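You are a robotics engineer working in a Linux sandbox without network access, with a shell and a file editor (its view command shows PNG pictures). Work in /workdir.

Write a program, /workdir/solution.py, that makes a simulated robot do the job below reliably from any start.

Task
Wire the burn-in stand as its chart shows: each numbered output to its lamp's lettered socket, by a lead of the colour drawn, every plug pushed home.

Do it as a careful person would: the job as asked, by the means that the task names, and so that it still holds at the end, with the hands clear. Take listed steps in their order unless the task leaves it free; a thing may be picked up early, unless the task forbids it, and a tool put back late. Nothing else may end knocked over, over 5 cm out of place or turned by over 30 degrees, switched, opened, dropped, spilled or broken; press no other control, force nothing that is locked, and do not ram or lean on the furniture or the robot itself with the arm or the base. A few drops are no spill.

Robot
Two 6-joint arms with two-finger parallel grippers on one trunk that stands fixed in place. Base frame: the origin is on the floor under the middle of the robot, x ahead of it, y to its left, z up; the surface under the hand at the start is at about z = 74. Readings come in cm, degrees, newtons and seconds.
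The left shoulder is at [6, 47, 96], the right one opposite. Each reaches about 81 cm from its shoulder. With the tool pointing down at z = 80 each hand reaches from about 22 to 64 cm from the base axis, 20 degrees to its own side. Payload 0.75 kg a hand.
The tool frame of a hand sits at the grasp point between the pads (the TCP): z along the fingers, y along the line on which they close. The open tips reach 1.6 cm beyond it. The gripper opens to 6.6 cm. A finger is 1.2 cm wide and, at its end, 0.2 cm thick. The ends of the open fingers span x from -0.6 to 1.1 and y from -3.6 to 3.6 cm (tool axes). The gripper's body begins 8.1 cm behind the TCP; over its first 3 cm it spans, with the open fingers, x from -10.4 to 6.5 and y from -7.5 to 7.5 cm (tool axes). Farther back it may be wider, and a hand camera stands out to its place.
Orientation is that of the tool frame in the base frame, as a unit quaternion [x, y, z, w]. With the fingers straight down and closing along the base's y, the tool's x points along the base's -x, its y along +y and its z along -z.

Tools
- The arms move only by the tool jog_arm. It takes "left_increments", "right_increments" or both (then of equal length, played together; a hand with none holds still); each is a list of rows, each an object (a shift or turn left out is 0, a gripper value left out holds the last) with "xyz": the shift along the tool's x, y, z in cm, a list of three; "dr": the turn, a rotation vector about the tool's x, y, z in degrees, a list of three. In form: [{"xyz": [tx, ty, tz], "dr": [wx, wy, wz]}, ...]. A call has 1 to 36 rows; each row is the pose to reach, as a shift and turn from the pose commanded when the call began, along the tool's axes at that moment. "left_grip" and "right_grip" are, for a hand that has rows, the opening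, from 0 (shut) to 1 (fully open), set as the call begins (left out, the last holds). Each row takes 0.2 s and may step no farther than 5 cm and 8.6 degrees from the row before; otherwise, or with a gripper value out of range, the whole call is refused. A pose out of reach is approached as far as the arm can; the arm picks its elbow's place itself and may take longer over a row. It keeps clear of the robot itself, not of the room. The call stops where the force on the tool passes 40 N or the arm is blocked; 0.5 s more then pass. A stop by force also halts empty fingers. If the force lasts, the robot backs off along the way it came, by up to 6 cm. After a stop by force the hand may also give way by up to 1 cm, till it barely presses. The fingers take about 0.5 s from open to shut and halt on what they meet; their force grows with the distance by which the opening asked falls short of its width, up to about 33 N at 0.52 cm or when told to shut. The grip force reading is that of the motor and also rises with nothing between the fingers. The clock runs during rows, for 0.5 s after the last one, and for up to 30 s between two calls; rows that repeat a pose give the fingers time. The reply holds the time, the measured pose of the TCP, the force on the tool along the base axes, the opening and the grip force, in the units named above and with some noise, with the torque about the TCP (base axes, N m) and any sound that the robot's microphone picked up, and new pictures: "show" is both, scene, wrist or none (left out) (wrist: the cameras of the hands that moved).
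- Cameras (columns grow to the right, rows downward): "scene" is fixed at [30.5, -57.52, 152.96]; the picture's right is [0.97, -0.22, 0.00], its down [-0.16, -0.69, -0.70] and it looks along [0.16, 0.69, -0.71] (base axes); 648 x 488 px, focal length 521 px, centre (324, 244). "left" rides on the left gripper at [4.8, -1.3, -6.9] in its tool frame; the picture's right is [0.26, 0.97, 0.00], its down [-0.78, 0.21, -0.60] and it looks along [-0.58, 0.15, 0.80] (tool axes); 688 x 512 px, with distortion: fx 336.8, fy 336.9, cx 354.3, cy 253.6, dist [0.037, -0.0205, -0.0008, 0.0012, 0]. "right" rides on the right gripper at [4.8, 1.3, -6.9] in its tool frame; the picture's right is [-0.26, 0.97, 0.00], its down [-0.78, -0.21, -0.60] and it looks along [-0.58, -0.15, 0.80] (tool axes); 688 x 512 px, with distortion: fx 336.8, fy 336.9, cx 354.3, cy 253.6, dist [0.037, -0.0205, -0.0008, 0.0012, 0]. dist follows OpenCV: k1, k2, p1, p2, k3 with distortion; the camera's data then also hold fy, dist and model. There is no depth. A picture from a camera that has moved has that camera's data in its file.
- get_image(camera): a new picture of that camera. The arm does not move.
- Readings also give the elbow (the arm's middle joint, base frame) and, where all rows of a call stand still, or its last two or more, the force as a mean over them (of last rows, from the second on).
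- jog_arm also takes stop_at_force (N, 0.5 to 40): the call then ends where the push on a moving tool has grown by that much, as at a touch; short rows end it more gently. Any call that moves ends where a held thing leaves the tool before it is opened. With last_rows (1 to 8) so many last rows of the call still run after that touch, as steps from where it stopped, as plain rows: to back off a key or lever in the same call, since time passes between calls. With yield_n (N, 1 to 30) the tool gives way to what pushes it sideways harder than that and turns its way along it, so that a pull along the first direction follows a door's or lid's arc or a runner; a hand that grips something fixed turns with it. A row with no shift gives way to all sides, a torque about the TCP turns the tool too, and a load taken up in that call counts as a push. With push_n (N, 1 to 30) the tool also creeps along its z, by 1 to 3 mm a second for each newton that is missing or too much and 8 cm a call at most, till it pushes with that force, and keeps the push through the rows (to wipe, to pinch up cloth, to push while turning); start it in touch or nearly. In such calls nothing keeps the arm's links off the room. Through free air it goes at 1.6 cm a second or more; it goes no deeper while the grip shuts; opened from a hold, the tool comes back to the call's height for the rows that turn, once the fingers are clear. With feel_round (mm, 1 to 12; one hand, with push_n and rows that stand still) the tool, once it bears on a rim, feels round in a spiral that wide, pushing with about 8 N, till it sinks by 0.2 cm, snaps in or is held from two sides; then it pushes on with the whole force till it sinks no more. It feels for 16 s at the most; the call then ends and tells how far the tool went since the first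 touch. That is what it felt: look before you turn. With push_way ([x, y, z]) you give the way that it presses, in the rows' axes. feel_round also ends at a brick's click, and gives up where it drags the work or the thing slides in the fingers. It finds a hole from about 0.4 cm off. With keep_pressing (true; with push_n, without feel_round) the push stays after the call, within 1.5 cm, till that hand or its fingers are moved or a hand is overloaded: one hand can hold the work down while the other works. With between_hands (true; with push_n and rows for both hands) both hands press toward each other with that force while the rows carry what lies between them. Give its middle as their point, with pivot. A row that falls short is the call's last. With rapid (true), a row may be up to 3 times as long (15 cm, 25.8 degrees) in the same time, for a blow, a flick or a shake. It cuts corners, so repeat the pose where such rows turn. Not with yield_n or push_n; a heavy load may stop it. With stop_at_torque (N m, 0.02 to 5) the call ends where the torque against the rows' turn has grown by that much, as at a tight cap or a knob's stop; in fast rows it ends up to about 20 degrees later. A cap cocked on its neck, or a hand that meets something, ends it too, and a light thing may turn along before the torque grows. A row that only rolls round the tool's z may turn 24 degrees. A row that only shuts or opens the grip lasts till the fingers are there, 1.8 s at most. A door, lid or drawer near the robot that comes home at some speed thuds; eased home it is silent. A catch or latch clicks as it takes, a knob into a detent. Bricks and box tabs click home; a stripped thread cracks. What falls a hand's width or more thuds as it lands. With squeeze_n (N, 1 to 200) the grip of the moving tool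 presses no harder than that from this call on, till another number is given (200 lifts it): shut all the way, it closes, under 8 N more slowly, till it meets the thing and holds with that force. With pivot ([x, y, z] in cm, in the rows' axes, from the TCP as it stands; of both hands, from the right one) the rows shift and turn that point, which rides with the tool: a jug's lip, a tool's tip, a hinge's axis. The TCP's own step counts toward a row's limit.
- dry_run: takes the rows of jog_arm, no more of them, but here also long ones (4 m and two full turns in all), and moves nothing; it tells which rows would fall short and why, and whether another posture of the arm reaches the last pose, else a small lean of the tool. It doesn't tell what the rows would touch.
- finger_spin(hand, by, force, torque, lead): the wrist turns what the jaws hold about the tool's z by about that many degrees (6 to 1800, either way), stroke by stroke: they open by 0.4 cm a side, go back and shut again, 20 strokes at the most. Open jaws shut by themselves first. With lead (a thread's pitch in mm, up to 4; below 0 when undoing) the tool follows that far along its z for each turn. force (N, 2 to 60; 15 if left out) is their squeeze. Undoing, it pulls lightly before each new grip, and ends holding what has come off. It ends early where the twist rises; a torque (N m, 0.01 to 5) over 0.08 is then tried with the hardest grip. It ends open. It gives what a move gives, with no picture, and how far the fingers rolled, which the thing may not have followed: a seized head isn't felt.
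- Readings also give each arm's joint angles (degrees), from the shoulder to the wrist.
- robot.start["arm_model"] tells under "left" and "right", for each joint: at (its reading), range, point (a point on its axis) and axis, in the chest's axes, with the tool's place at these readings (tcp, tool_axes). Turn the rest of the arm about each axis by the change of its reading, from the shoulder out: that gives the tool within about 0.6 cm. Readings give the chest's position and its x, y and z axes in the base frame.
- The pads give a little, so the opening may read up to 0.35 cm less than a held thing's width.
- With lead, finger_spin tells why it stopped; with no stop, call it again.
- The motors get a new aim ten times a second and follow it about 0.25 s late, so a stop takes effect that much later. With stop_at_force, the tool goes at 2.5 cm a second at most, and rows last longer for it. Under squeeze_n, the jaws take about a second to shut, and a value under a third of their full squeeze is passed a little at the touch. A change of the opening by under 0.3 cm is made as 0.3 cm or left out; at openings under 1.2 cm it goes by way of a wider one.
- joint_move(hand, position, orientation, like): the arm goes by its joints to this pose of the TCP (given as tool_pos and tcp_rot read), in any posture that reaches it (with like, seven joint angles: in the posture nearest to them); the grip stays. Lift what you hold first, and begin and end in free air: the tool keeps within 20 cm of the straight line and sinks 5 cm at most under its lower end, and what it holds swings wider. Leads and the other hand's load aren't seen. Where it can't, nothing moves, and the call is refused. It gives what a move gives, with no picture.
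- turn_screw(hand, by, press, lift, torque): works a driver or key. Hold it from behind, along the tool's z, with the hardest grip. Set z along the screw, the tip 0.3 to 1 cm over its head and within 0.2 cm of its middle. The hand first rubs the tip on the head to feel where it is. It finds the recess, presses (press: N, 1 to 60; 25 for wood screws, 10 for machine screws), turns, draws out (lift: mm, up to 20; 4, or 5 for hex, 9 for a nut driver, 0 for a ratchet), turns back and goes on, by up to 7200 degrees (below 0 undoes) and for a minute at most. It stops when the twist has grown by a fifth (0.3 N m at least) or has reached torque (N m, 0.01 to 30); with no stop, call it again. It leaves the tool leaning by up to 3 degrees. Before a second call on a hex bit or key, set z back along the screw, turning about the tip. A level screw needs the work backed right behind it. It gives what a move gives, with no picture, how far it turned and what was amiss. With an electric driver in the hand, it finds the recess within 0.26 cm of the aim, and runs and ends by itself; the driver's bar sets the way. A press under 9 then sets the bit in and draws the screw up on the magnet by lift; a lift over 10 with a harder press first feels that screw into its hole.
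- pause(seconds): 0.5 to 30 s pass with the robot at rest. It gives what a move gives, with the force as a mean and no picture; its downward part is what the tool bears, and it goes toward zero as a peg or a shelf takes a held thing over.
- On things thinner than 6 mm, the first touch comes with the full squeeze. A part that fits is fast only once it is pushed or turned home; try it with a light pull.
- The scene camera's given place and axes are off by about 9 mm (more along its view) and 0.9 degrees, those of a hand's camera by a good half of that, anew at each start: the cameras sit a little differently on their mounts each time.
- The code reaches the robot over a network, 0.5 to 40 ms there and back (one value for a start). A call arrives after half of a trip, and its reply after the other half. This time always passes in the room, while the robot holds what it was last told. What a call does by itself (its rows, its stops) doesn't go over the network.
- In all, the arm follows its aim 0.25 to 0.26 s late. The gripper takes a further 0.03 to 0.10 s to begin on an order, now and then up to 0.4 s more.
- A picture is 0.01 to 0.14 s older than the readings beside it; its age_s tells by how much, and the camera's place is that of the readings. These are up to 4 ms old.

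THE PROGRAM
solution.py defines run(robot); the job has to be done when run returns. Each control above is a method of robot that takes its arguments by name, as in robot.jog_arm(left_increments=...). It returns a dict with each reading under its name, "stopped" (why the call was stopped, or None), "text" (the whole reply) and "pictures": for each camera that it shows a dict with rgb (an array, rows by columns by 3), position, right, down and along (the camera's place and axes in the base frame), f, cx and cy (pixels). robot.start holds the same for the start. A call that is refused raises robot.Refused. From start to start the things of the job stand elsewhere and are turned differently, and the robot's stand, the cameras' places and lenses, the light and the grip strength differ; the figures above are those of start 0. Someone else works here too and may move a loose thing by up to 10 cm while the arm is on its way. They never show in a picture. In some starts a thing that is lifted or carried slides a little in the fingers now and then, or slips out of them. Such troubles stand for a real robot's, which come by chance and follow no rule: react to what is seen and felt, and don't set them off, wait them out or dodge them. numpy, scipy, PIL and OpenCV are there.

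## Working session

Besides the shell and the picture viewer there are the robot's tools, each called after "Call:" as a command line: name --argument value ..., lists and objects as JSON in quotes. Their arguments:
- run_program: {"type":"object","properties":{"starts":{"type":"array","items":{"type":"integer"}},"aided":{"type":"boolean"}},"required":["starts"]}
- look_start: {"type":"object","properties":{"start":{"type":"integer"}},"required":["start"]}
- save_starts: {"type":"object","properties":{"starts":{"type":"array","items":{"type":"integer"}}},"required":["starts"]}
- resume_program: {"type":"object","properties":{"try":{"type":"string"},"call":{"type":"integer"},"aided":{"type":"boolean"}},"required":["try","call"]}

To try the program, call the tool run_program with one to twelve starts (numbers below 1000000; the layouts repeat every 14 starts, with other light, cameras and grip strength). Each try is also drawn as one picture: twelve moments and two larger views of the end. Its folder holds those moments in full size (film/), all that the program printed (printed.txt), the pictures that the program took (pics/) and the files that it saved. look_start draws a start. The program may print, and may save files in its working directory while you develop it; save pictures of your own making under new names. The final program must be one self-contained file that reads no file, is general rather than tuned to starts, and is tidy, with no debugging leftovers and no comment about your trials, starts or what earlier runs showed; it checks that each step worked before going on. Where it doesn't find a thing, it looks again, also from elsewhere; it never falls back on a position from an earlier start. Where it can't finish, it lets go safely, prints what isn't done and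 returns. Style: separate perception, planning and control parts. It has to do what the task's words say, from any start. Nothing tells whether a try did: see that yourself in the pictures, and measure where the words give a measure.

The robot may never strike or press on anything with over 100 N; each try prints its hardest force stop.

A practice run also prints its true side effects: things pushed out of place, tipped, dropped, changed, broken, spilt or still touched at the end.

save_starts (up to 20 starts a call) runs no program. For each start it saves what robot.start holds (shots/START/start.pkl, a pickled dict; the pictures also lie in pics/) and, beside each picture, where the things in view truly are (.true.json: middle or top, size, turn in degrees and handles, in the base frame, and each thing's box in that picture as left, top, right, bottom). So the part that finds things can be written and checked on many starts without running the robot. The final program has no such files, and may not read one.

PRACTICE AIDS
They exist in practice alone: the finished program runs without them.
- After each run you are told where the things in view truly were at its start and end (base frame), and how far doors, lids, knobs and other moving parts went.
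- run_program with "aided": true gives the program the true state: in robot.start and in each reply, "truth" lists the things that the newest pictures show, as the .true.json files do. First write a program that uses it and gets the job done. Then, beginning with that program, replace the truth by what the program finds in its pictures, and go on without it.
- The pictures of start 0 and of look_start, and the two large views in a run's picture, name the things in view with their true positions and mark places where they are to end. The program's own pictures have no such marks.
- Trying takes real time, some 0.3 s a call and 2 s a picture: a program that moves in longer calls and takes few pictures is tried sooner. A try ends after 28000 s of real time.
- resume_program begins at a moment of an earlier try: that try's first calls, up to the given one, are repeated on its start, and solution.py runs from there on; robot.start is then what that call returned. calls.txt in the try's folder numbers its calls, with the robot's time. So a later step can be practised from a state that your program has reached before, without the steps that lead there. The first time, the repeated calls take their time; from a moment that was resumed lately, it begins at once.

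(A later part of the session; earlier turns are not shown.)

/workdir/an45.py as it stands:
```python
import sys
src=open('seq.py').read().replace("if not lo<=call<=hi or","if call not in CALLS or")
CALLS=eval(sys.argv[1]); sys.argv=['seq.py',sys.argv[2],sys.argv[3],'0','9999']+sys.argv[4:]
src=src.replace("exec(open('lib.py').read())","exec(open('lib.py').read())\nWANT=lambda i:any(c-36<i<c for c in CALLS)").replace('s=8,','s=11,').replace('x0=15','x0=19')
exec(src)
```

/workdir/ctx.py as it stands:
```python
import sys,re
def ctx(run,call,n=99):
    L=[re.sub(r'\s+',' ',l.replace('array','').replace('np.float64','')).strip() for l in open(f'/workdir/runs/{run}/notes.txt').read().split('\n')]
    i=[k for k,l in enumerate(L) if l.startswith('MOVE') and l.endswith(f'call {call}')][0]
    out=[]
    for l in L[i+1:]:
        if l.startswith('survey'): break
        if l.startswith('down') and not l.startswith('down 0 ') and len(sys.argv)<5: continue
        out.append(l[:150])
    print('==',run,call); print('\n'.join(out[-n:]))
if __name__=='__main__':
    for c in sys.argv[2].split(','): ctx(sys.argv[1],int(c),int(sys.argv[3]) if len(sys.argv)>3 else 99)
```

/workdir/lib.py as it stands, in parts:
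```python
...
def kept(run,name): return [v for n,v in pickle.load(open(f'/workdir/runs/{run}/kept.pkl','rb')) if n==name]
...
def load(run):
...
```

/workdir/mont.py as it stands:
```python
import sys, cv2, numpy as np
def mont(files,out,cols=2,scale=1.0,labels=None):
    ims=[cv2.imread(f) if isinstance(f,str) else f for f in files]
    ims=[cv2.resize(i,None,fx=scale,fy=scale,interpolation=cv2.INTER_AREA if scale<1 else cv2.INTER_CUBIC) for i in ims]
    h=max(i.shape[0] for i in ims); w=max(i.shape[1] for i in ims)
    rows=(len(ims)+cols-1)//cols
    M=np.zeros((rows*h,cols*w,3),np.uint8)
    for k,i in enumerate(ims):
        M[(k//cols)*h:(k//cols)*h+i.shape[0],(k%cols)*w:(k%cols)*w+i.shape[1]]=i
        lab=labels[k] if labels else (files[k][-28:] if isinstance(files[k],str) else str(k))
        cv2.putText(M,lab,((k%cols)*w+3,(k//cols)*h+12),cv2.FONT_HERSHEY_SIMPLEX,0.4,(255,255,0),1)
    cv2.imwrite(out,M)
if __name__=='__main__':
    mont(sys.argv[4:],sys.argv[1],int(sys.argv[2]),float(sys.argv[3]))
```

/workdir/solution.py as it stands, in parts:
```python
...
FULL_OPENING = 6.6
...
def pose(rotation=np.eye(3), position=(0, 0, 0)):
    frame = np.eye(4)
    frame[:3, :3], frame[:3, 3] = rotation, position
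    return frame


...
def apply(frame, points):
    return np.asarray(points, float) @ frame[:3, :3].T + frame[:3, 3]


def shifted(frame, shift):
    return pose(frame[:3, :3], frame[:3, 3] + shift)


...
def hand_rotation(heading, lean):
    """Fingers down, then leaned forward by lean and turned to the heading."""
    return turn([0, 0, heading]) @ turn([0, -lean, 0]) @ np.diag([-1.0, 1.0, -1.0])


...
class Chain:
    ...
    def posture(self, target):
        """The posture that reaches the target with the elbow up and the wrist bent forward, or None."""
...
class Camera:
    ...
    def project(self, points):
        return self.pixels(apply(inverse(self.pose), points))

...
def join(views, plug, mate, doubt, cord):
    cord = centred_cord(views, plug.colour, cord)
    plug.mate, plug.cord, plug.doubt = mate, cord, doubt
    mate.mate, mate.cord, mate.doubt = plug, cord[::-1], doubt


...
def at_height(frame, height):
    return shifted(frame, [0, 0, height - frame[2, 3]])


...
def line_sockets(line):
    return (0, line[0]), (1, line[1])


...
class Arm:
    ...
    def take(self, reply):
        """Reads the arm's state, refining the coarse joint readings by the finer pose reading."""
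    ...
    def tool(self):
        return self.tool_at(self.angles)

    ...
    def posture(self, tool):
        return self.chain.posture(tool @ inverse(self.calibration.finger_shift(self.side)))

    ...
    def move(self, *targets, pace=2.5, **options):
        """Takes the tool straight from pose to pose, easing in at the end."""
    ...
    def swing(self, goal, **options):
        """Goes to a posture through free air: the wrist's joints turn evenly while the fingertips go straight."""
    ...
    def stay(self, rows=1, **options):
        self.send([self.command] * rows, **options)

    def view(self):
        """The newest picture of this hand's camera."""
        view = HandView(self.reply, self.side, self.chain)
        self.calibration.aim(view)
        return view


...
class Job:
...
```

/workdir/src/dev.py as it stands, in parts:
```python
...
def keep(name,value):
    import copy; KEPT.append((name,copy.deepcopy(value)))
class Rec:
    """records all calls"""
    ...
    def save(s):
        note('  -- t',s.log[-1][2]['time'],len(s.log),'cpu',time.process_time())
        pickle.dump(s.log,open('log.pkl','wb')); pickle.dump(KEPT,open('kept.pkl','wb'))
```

View /workdir/tmp/m.png

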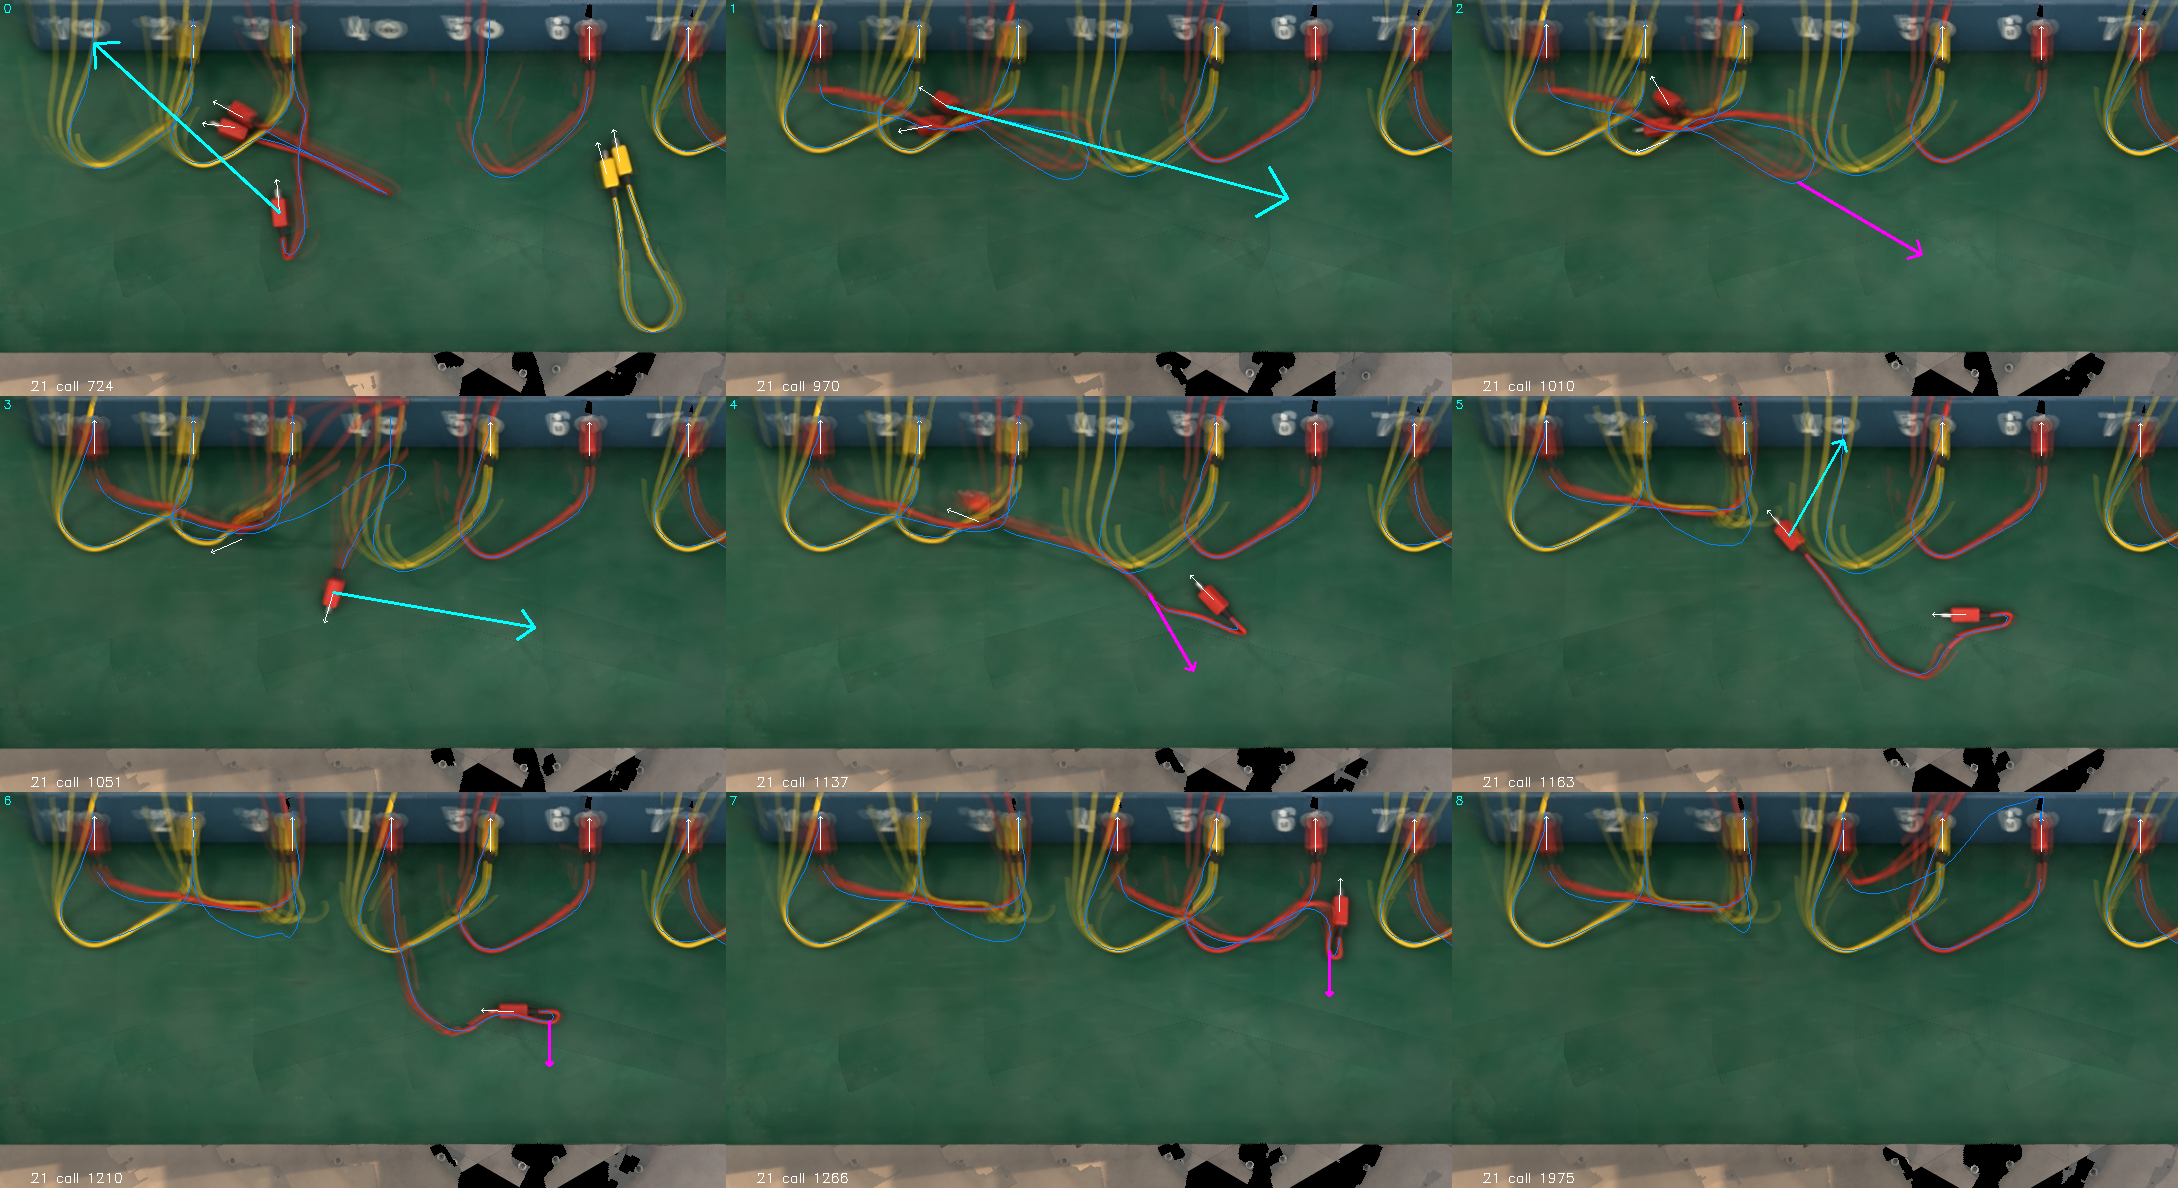

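```bash
cd /workdir; python3 an45.py "(38,346,397,448,531,574,618,680,724)" 3 014_start21 0 52; cp tmp/m.png tmp/m1.png; python3 short.py 014_start30 -q | cut -c1-100
```

```text
   calibrated [50.84 6.93 76.94 0.85] 0.38 [7, 11, 14, 16, 10, 12, 13, 12] 020 101 211 350 431 540 6
38 L10 y(42,32,0.0) h21 (1, 0) l l28 r0 g0 c0.0
78 L10 y(44,26,0.0) h24 TOW 38,30>43,39 h-87 l l8 r0 gcord c9.1
   SETBACK the fingers did not close on the cord alone 89
104 L10 y(44,26,0.0) h21 TOW 38,28>36,32 h-81 l l8 r0 gcord c8.4
131 L10 y(36,32,0.5) h-77 (0, 1) l l28 r0 g0 c0.0
   SETBACK the fingers did not close on the plug alone 143
158 L10 y(36,32,0.5) h-77 (0, 1) l l28 r0 g2 c1.4
   SETBACK the fingers did not close on the plug alone 170
185 L10 y(36,32,0.5) h-77 (0, 1) l l28 r0 g3 c2.6
   SETBACK the fingers did not close on the plug alone 197
212 L67 r(43,-27,0.0) h-36 (0, 6) r l28 r0 g0 c0.0
248 L67 r(39,-30,-0.1) h-63 (1, 7) r l28 r0 g0 c0.0
286 L54 r(45,9,0.1) h-13 (0, 5) l l35 r-22 g0 c1.5
326 L54 r(47,11,0.1) h48 (1, 4) l l35 r0 g0 c0.6
367 L76 y(43,-21,-0.0) h15 TOW 37,-22>29,-22 h17 r l8 r0 gcord c5.0
393 L76 y(35,-21,0.0) h17 (0, 7) r l28 r0 g0 c0.0
430 L76 y(40,-18,0.1) h49 TOW 37,-21>31,-21 h54 r l8 r0 gcord c6.5
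457 L76 y(33,-18,0.1) h89 (1, 6) r l28 r0 g0 c0.0
495 L43 y(39,-4,0.1) h15 TOW 29,-11>29,-24 h-164 r Fl0 r0 gcord c5.0
522 L35 r(36,16,0.1) h-15 REL 43,-9 h-30 l l38 r0 g0 c3.4
549 L21 y(46,17,0.1) h-16 (0, 2) l l28 r0 g0 c0.0
586 L21 y(42,33,0.1) h34 (1, 1) l l28 r0 g0 c0.0
623 L35 r(38,14,0.2) h67 (0, 3) l l28 r0 g0 c0.0
660 L35 r(43,-8,0.0) h-65 TOW 37,2>30,13 h-44 l l8 r0 gcord c6.5
687 L35 r(35,6,0.3) h-87 REL 43,-9 h-30 l l38 r0 g0 c6.1
716 L35 r(43,-9,0.0) h-56 (1, 5) r l28 r0 g0 c1.0
753 L02 r(35,41,0.1) h24 (0, 0) l l16 r0 g11 c3.2
789 L02 r(38,34,0.1) h-41 TOW 35,38>29,38 h-57 l Fl0 r0 gcord c5.0
816 L02 r(33,35,0.1) h-75 TOW 32,42>29,47 h-102 l l8 r0 gcord c6.5
843 L02 r(31,42,0.1) h-107 TOW 33,48>30,53 h-126 l l8 r0 gcord c8.0
870 L02 r(32,49,0.0) h-123 TOW 35,52>32,58 h-128 l l8 r0 gcord c9.6
897 L02 r(35,55,0.1) h-150 REL 43,18 h0 l l-0 r0 g0 c8.1
926 L02 r(43,18,-0.0) h-25 (1, 2) l l22 r0 g0 c0.8
979 L43 y(35,-9,0.1) h55 REL 37,6 h30 r l16 r0 g0 c4.7
1022 L43 y(38,-13,-0.1) h-43 (0, 4) r l28 r12 g0 c0.6
1074 L43 y(37,7,0.1) h64 (1, 3) l l22 r0 g0 c0.4
1126 L10 y(45,19,1.9) h-67 (0, 1) l l28 r0 g0 c16.0
   SETBACK the fingers did not close on the plug alone 1137
1152 L10 y(44,19,1.0) h-72 (0, 1) l l35 r0 g10 c16.1
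1190 L43 y(55,12,8.1) h1 (1, 3) l l28 r0 g0 c0.0
S 1224 14 16 of 16 [((1, 0), 20, ''), ((0, 1), 20, '')]
```

View /workdir/tmp/m1.png

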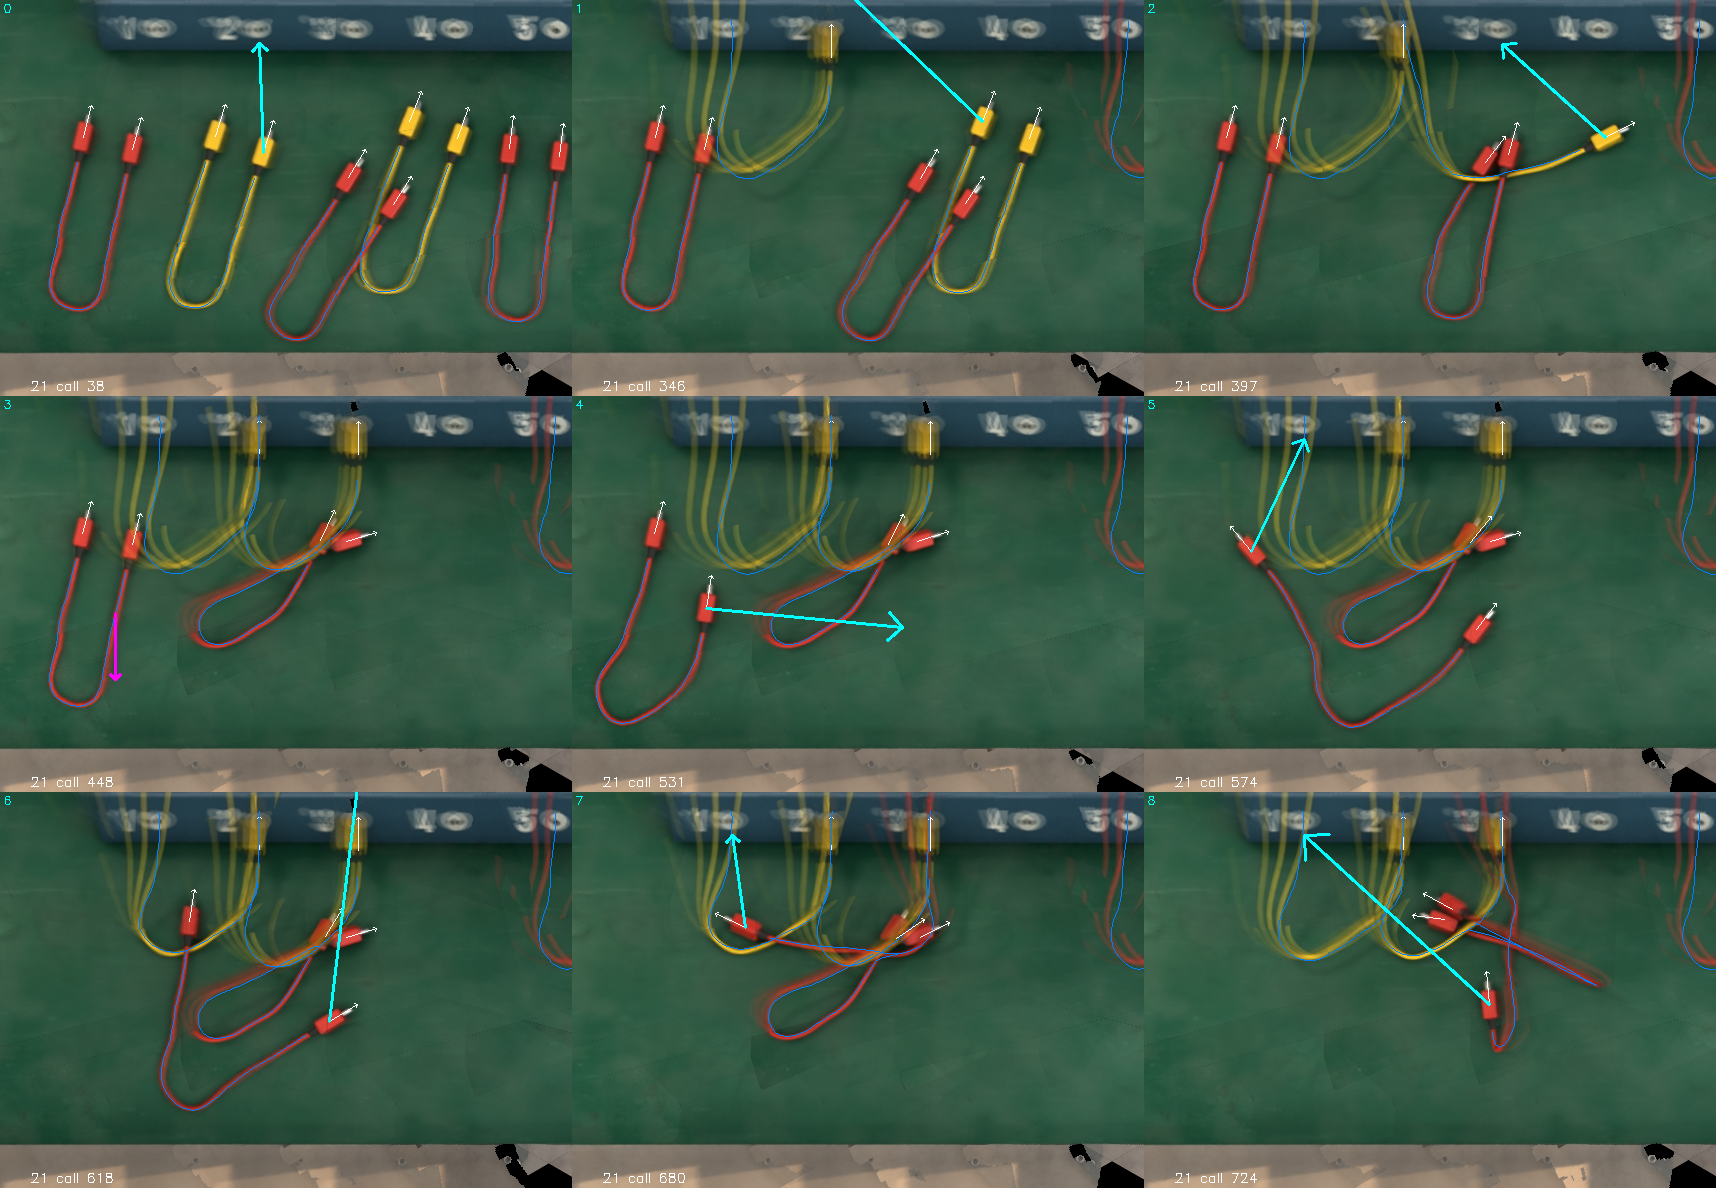

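```bash
cd /workdir; python3 ctx.py 014_start17 765 99 v | cut -c1-150; cat > an46.py <<'EOF'
from lib import *
import lib
lib.WANT=lambda i:770<i<800
log,ch,V=load('014_start17'); W=[v for v in V if v.side=='right'][:6]
mont([np.clip(v.rgb[::-1,::-1,::-1][120:400,330:688]*1.6,0,255).astype(np.uint8) for v in W],'tmp/m.png',3,1.3,[str(v.call) for v in W])
for i in range(765,778): print(i,log[i][0],log[i][2]['right_tool_pos'],log[i][2]['right_width'],log[i][2]['right_wrist_force'])
EOF
python3 an46.py
```

```text
== 014_start17 765
down 0.9 [-0.07 0.06 -0.89 0.07 0.02 -0.17] [0.7 0.6 1. ]
down 0.5 [ 0.05 -0.01 -0.56 -0.02 -0.11 0.31] [-0.6 -0.5 0.8]
down 0.2 [ 0.06 -0.06 -0.07 -0.27 0.01 -0.15] [-0.5 0.5 -0.1]
down 0 [-0.08 -0.16 -0.32 -0.06 -0.01 -0.02] [-0.6 -2.3 1. ]
cord 0.31 30.9
765 joint_move [35.3, -40.54, 95.23] 6.61 [2.8, 1.2, 1.1]
766 jog_arm [43.08, -8.31, 97.03] 2.0 [-4.7, -4.5, -1.3]
767 jog_arm [43.86, -10.08, 85.28] 2.0 [1.1, 0.2, 0.7]
768 jog_arm [44.08, -10.01, 84.89] 2.0 [0.7, 0.6, 1.0]
769 jog_arm [43.96, -9.93, 84.56] 2.0 [-0.6, -0.5, 0.8]
770 jog_arm [43.96, -9.89, 84.07] 2.0 [-0.5, 0.5, -0.1]
771 jog_arm [44.1, -9.78, 84.32] 2.0 [-0.6, -2.3, 1.0]
772 jog_arm [44.17, -9.75, 84.28] 0.31 [-0.8, -1.6, 1.4]
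773 jog_arm [31.76, -10.17, 76.15] 0.16 [3.9, 0.5, 2.1]
774 jog_arm [31.39, -9.94, 76.11] 1.93 [2.3, 0.4, 0.5]
775 jog_arm [30.5, -9.94, 89.55] 1.94 [0.9, 0.4, -2.0]
776 jog_arm [36.48, -3.74, 95.48] 6.59 [-0.9, 0.1, -0.6]
777 jog_arm [32.54, -10.38, 94.6] 6.59 [2.3, 1.7, -0.5]
```

View /workdir/tmp/m.png

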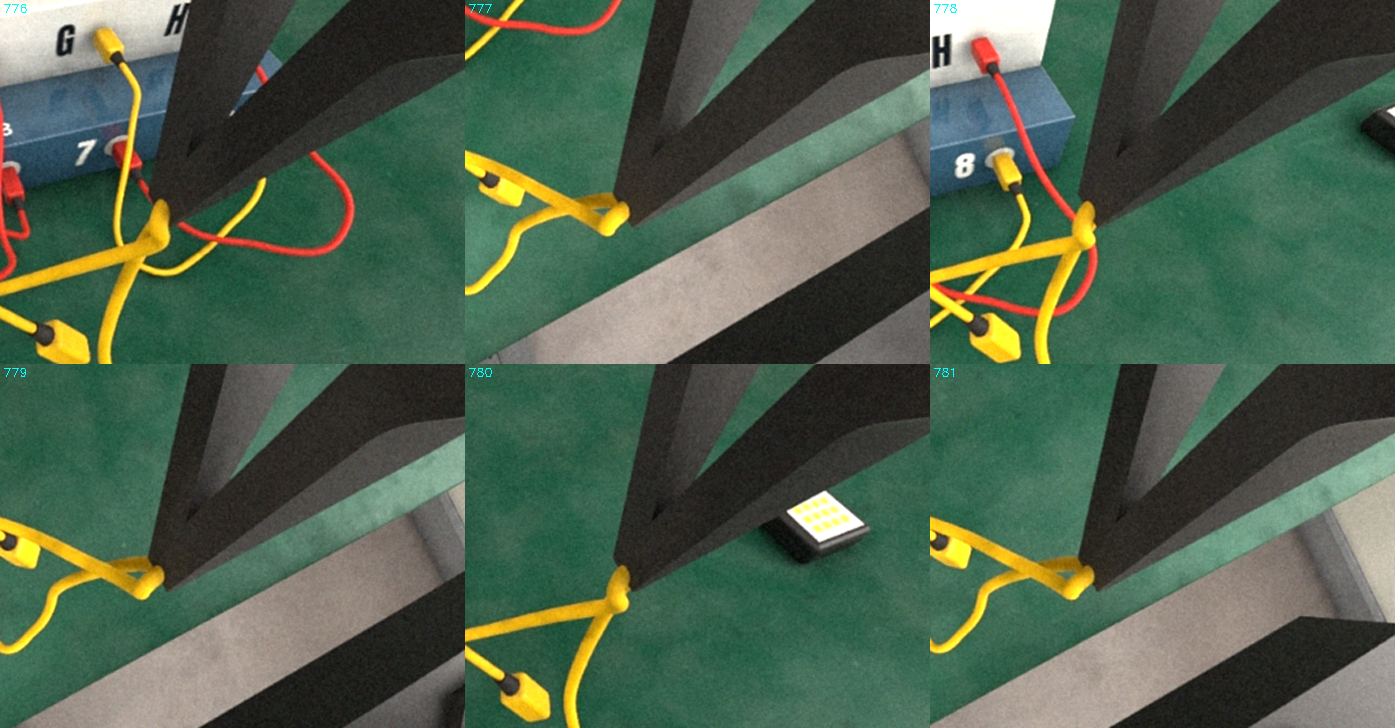

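```bash
cd /workdir; sed -n '776,779p' runs/014_start17/calls.txt | cut -c1-150; cat > mktest.py <<'EOF'
import sys,glob,pickle
src=''.join(open(f).read() for f in sorted(glob.glob('/workdir/src/[a-z]_*.py')))+open('/workdir/src/dev.py').read()
run,call,body=sys.argv[1],int(sys.argv[2]),open(sys.argv[3]).read()
place,errors=[v for n,v in pickle.load(open(f'runs/{run}/kept.pkl','rb')) if n=='cal'][0]
log=pickle.load(open(f'runs/{run}/log.pkl','rb'))
S=[v for n,v in pickle.load(open(f'runs/{run}/kept.pkl','rb')) if n=='survey' and v[0]<=call+1]
socks=[p[3] for p in S[-1][2] if p[3]] if S else []
src+=f'''
def run(robot):
    robot=Rec(robot)
    robot.start.setdefault("arm_model",{log[0][2]["arm_model"]!r})
    J=Job(robot); J.calibration.place=np.array({place.tolist()}); J.calibration.errors={{k:np.array(v) for k,v in { {k:v.tolist() for k,v in errors.items()} }.items()}}
    keep("cal",(J.calibration.place,J.calibration.errors))
    J.chart=[(0, 2, 0), (1, 0, 1), (2, 1, 1), (3, 5, 0), (4, 3, 1), (5, 4, 0), (6, 7, 0), (7, 6, 1)]
    J.snapped={{s:next(l for l in J.chart if s in line_sockets(l)) for s in {socks}}}
    try: test(J,robot)
    finally: robot.save()
'''+body
compile(src,'s','exec'); open('solution.py','w').write(src)
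EOF
cat > t1.py <<'EOF'
def test(J,robot):
    arm=J.arms['right']
    def look(tag):
        arm.stay(2,show='wrist'); v=arm.view(); p=v.project(apply(arm.tool,[[0.4,s*arm.opening/2,1.9] for s in (-1,1)])).astype(int)
        print(tag,[round(float(v.maps[y-25:y+25,x-25:x+25,:2].sum())) for x,y in p],arm.tool[:3,3],arm.force)
    T=pose(hand_rotation(0,0),[33,-22,J.calibration.table+14])
    arm.swing(arm.posture(T),opening=FULL_OPENING); look('start')
    def shake(v):
        rows=[{'xyz':list(np.array(v,float)*k)} for k in (1,0,1,0,1,0,1,0,0)]
        arm.take(robot.jog_arm(right_increments=rows,rapid=True)); print(arm.reply['stopped'])
    shake([0,0,-8]); look('shake z')
    shake([0,6,0]); look('shake y')
    arm.stay(3,opening=0); arm.stay(3,opening=FULL_OPENING); look('snap')
    low=at_height(T,J.calibration.table+1.6+0.15)
    arm.move(low); print(arm.force); arm.move(shifted(low,[0,4,0]),shifted(low,[0,-4,0]),free=False); print(arm.force); arm.move(T); look('wipe')
EOF
python3 mktest.py 014_start17 777 t1.py
```

```text
776 2330.6 s jog_arm
777 2333.2 s jog_arm
778 2335.8 s jog_arm
779 2338.1 s jog_arm
```

Call:
resume_program --try "014_start17" --call 777 --aided true

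```text
start 17: the program ran to its end; ended at 2356 s after 14 calls; force stops 0; side effects: none; picture: runs/015_start17/film.png
truly, at the start (base frame, cm): red lead middle [33.3, 16.0, 74.4]; red plug middle [40.4, 22.3, 74.6], turned -63.0 degrees; red plug middle [42.6, 18.3, 74.6], turned -62.0 degrees; yellow lead middle [29.1, 33.6, 74.3]; yellow plug middle [38.3, 31.4, 74.6], turned -117.0 degrees; yellow plug middle [36.2, 27.3, 74.6], turned -117.0 degrees; yellow lead middle [30.5, -16.2, 74.5]; yellow plug middle [40.0, -15.9, 74.6], turned -104.0 degrees; yellow plug middle [38.8, -21.2, 74.8], turned -109.0 degrees; red lead middle [26.6, 42.1, 74.3]; red plug middle [36.2, 41.8, 74.6], turned -106.0 degrees; red plug middle [34.9, 37.4, 74.6], turned -106.0 degrees; yellow lead middle [33.1, 11.9, 74.4]; yellow plug middle [42.3, 13.7, 74.7], turned -94.0 degrees; yellow plug middle [42.3, 9.1, 74.6], turned -93.0 degrees; red lead middle [27.5, -0.9, 74.5]
truly, at the end (base frame, cm): red lead middle [44.9, -0.4, 79.4]; red plug middle [49.1, 10.6, 77.0], turned -86.0 degrees; red plug middle [55.1, -7.2, 82.8], turned -92.0 degrees; yellow lead middle [45.1, 36.4, 77.6]; yellow plug middle [55.1, 37.8, 82.8], turned -92.0 degrees; yellow plug middle [49.2, 28.8, 77.0], turned -90.0 degrees; yellow lead middle [45.2, -17.8, 77.6]; yellow plug middle [55.1, -16.3, 82.8], turned -90.0 degrees; yellow plug middle [49.1, -25.3, 77.0], turned -90.0 degrees; red lead middle [44.7, 27.5, 79.1]; red plug middle [49.2, 37.7, 77.0], turned -89.0 degrees; red plug middle [55.2, 19.8, 82.8], turned -90.0 degrees; yellow lead middle [33.7, -20.4, 76.8]; yellow plug middle [29.2, -14.7, 74.8], turned 52.0 degrees; yellow plug middle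 [35.1, -22.5, 74.6], turned 134.0 degrees; red lead middle [45.5, -2.0, 80.2]
start [0, 375] [ 32.93 -21.98  88.03] [ 2.14  2.35 -0.46]
None
shake z [0, 235] [ 33.   -21.93  88.67] [0.46 0.14 1.06]
None
shake y [0, 297] [ 33.09 -21.76  87.98] [ 2.18  2.02 -0.69]
snap [0, 283] [ 33.07 -21.74  88.03] [ 2.09  2.18 -0.84]
[0.2 0.  1.1]
[ 2.3  1.5 -1.8]
wipe [0, 284] [ 33.   -22.08  87.78] [ 0.29  0.08 -1.67]
```

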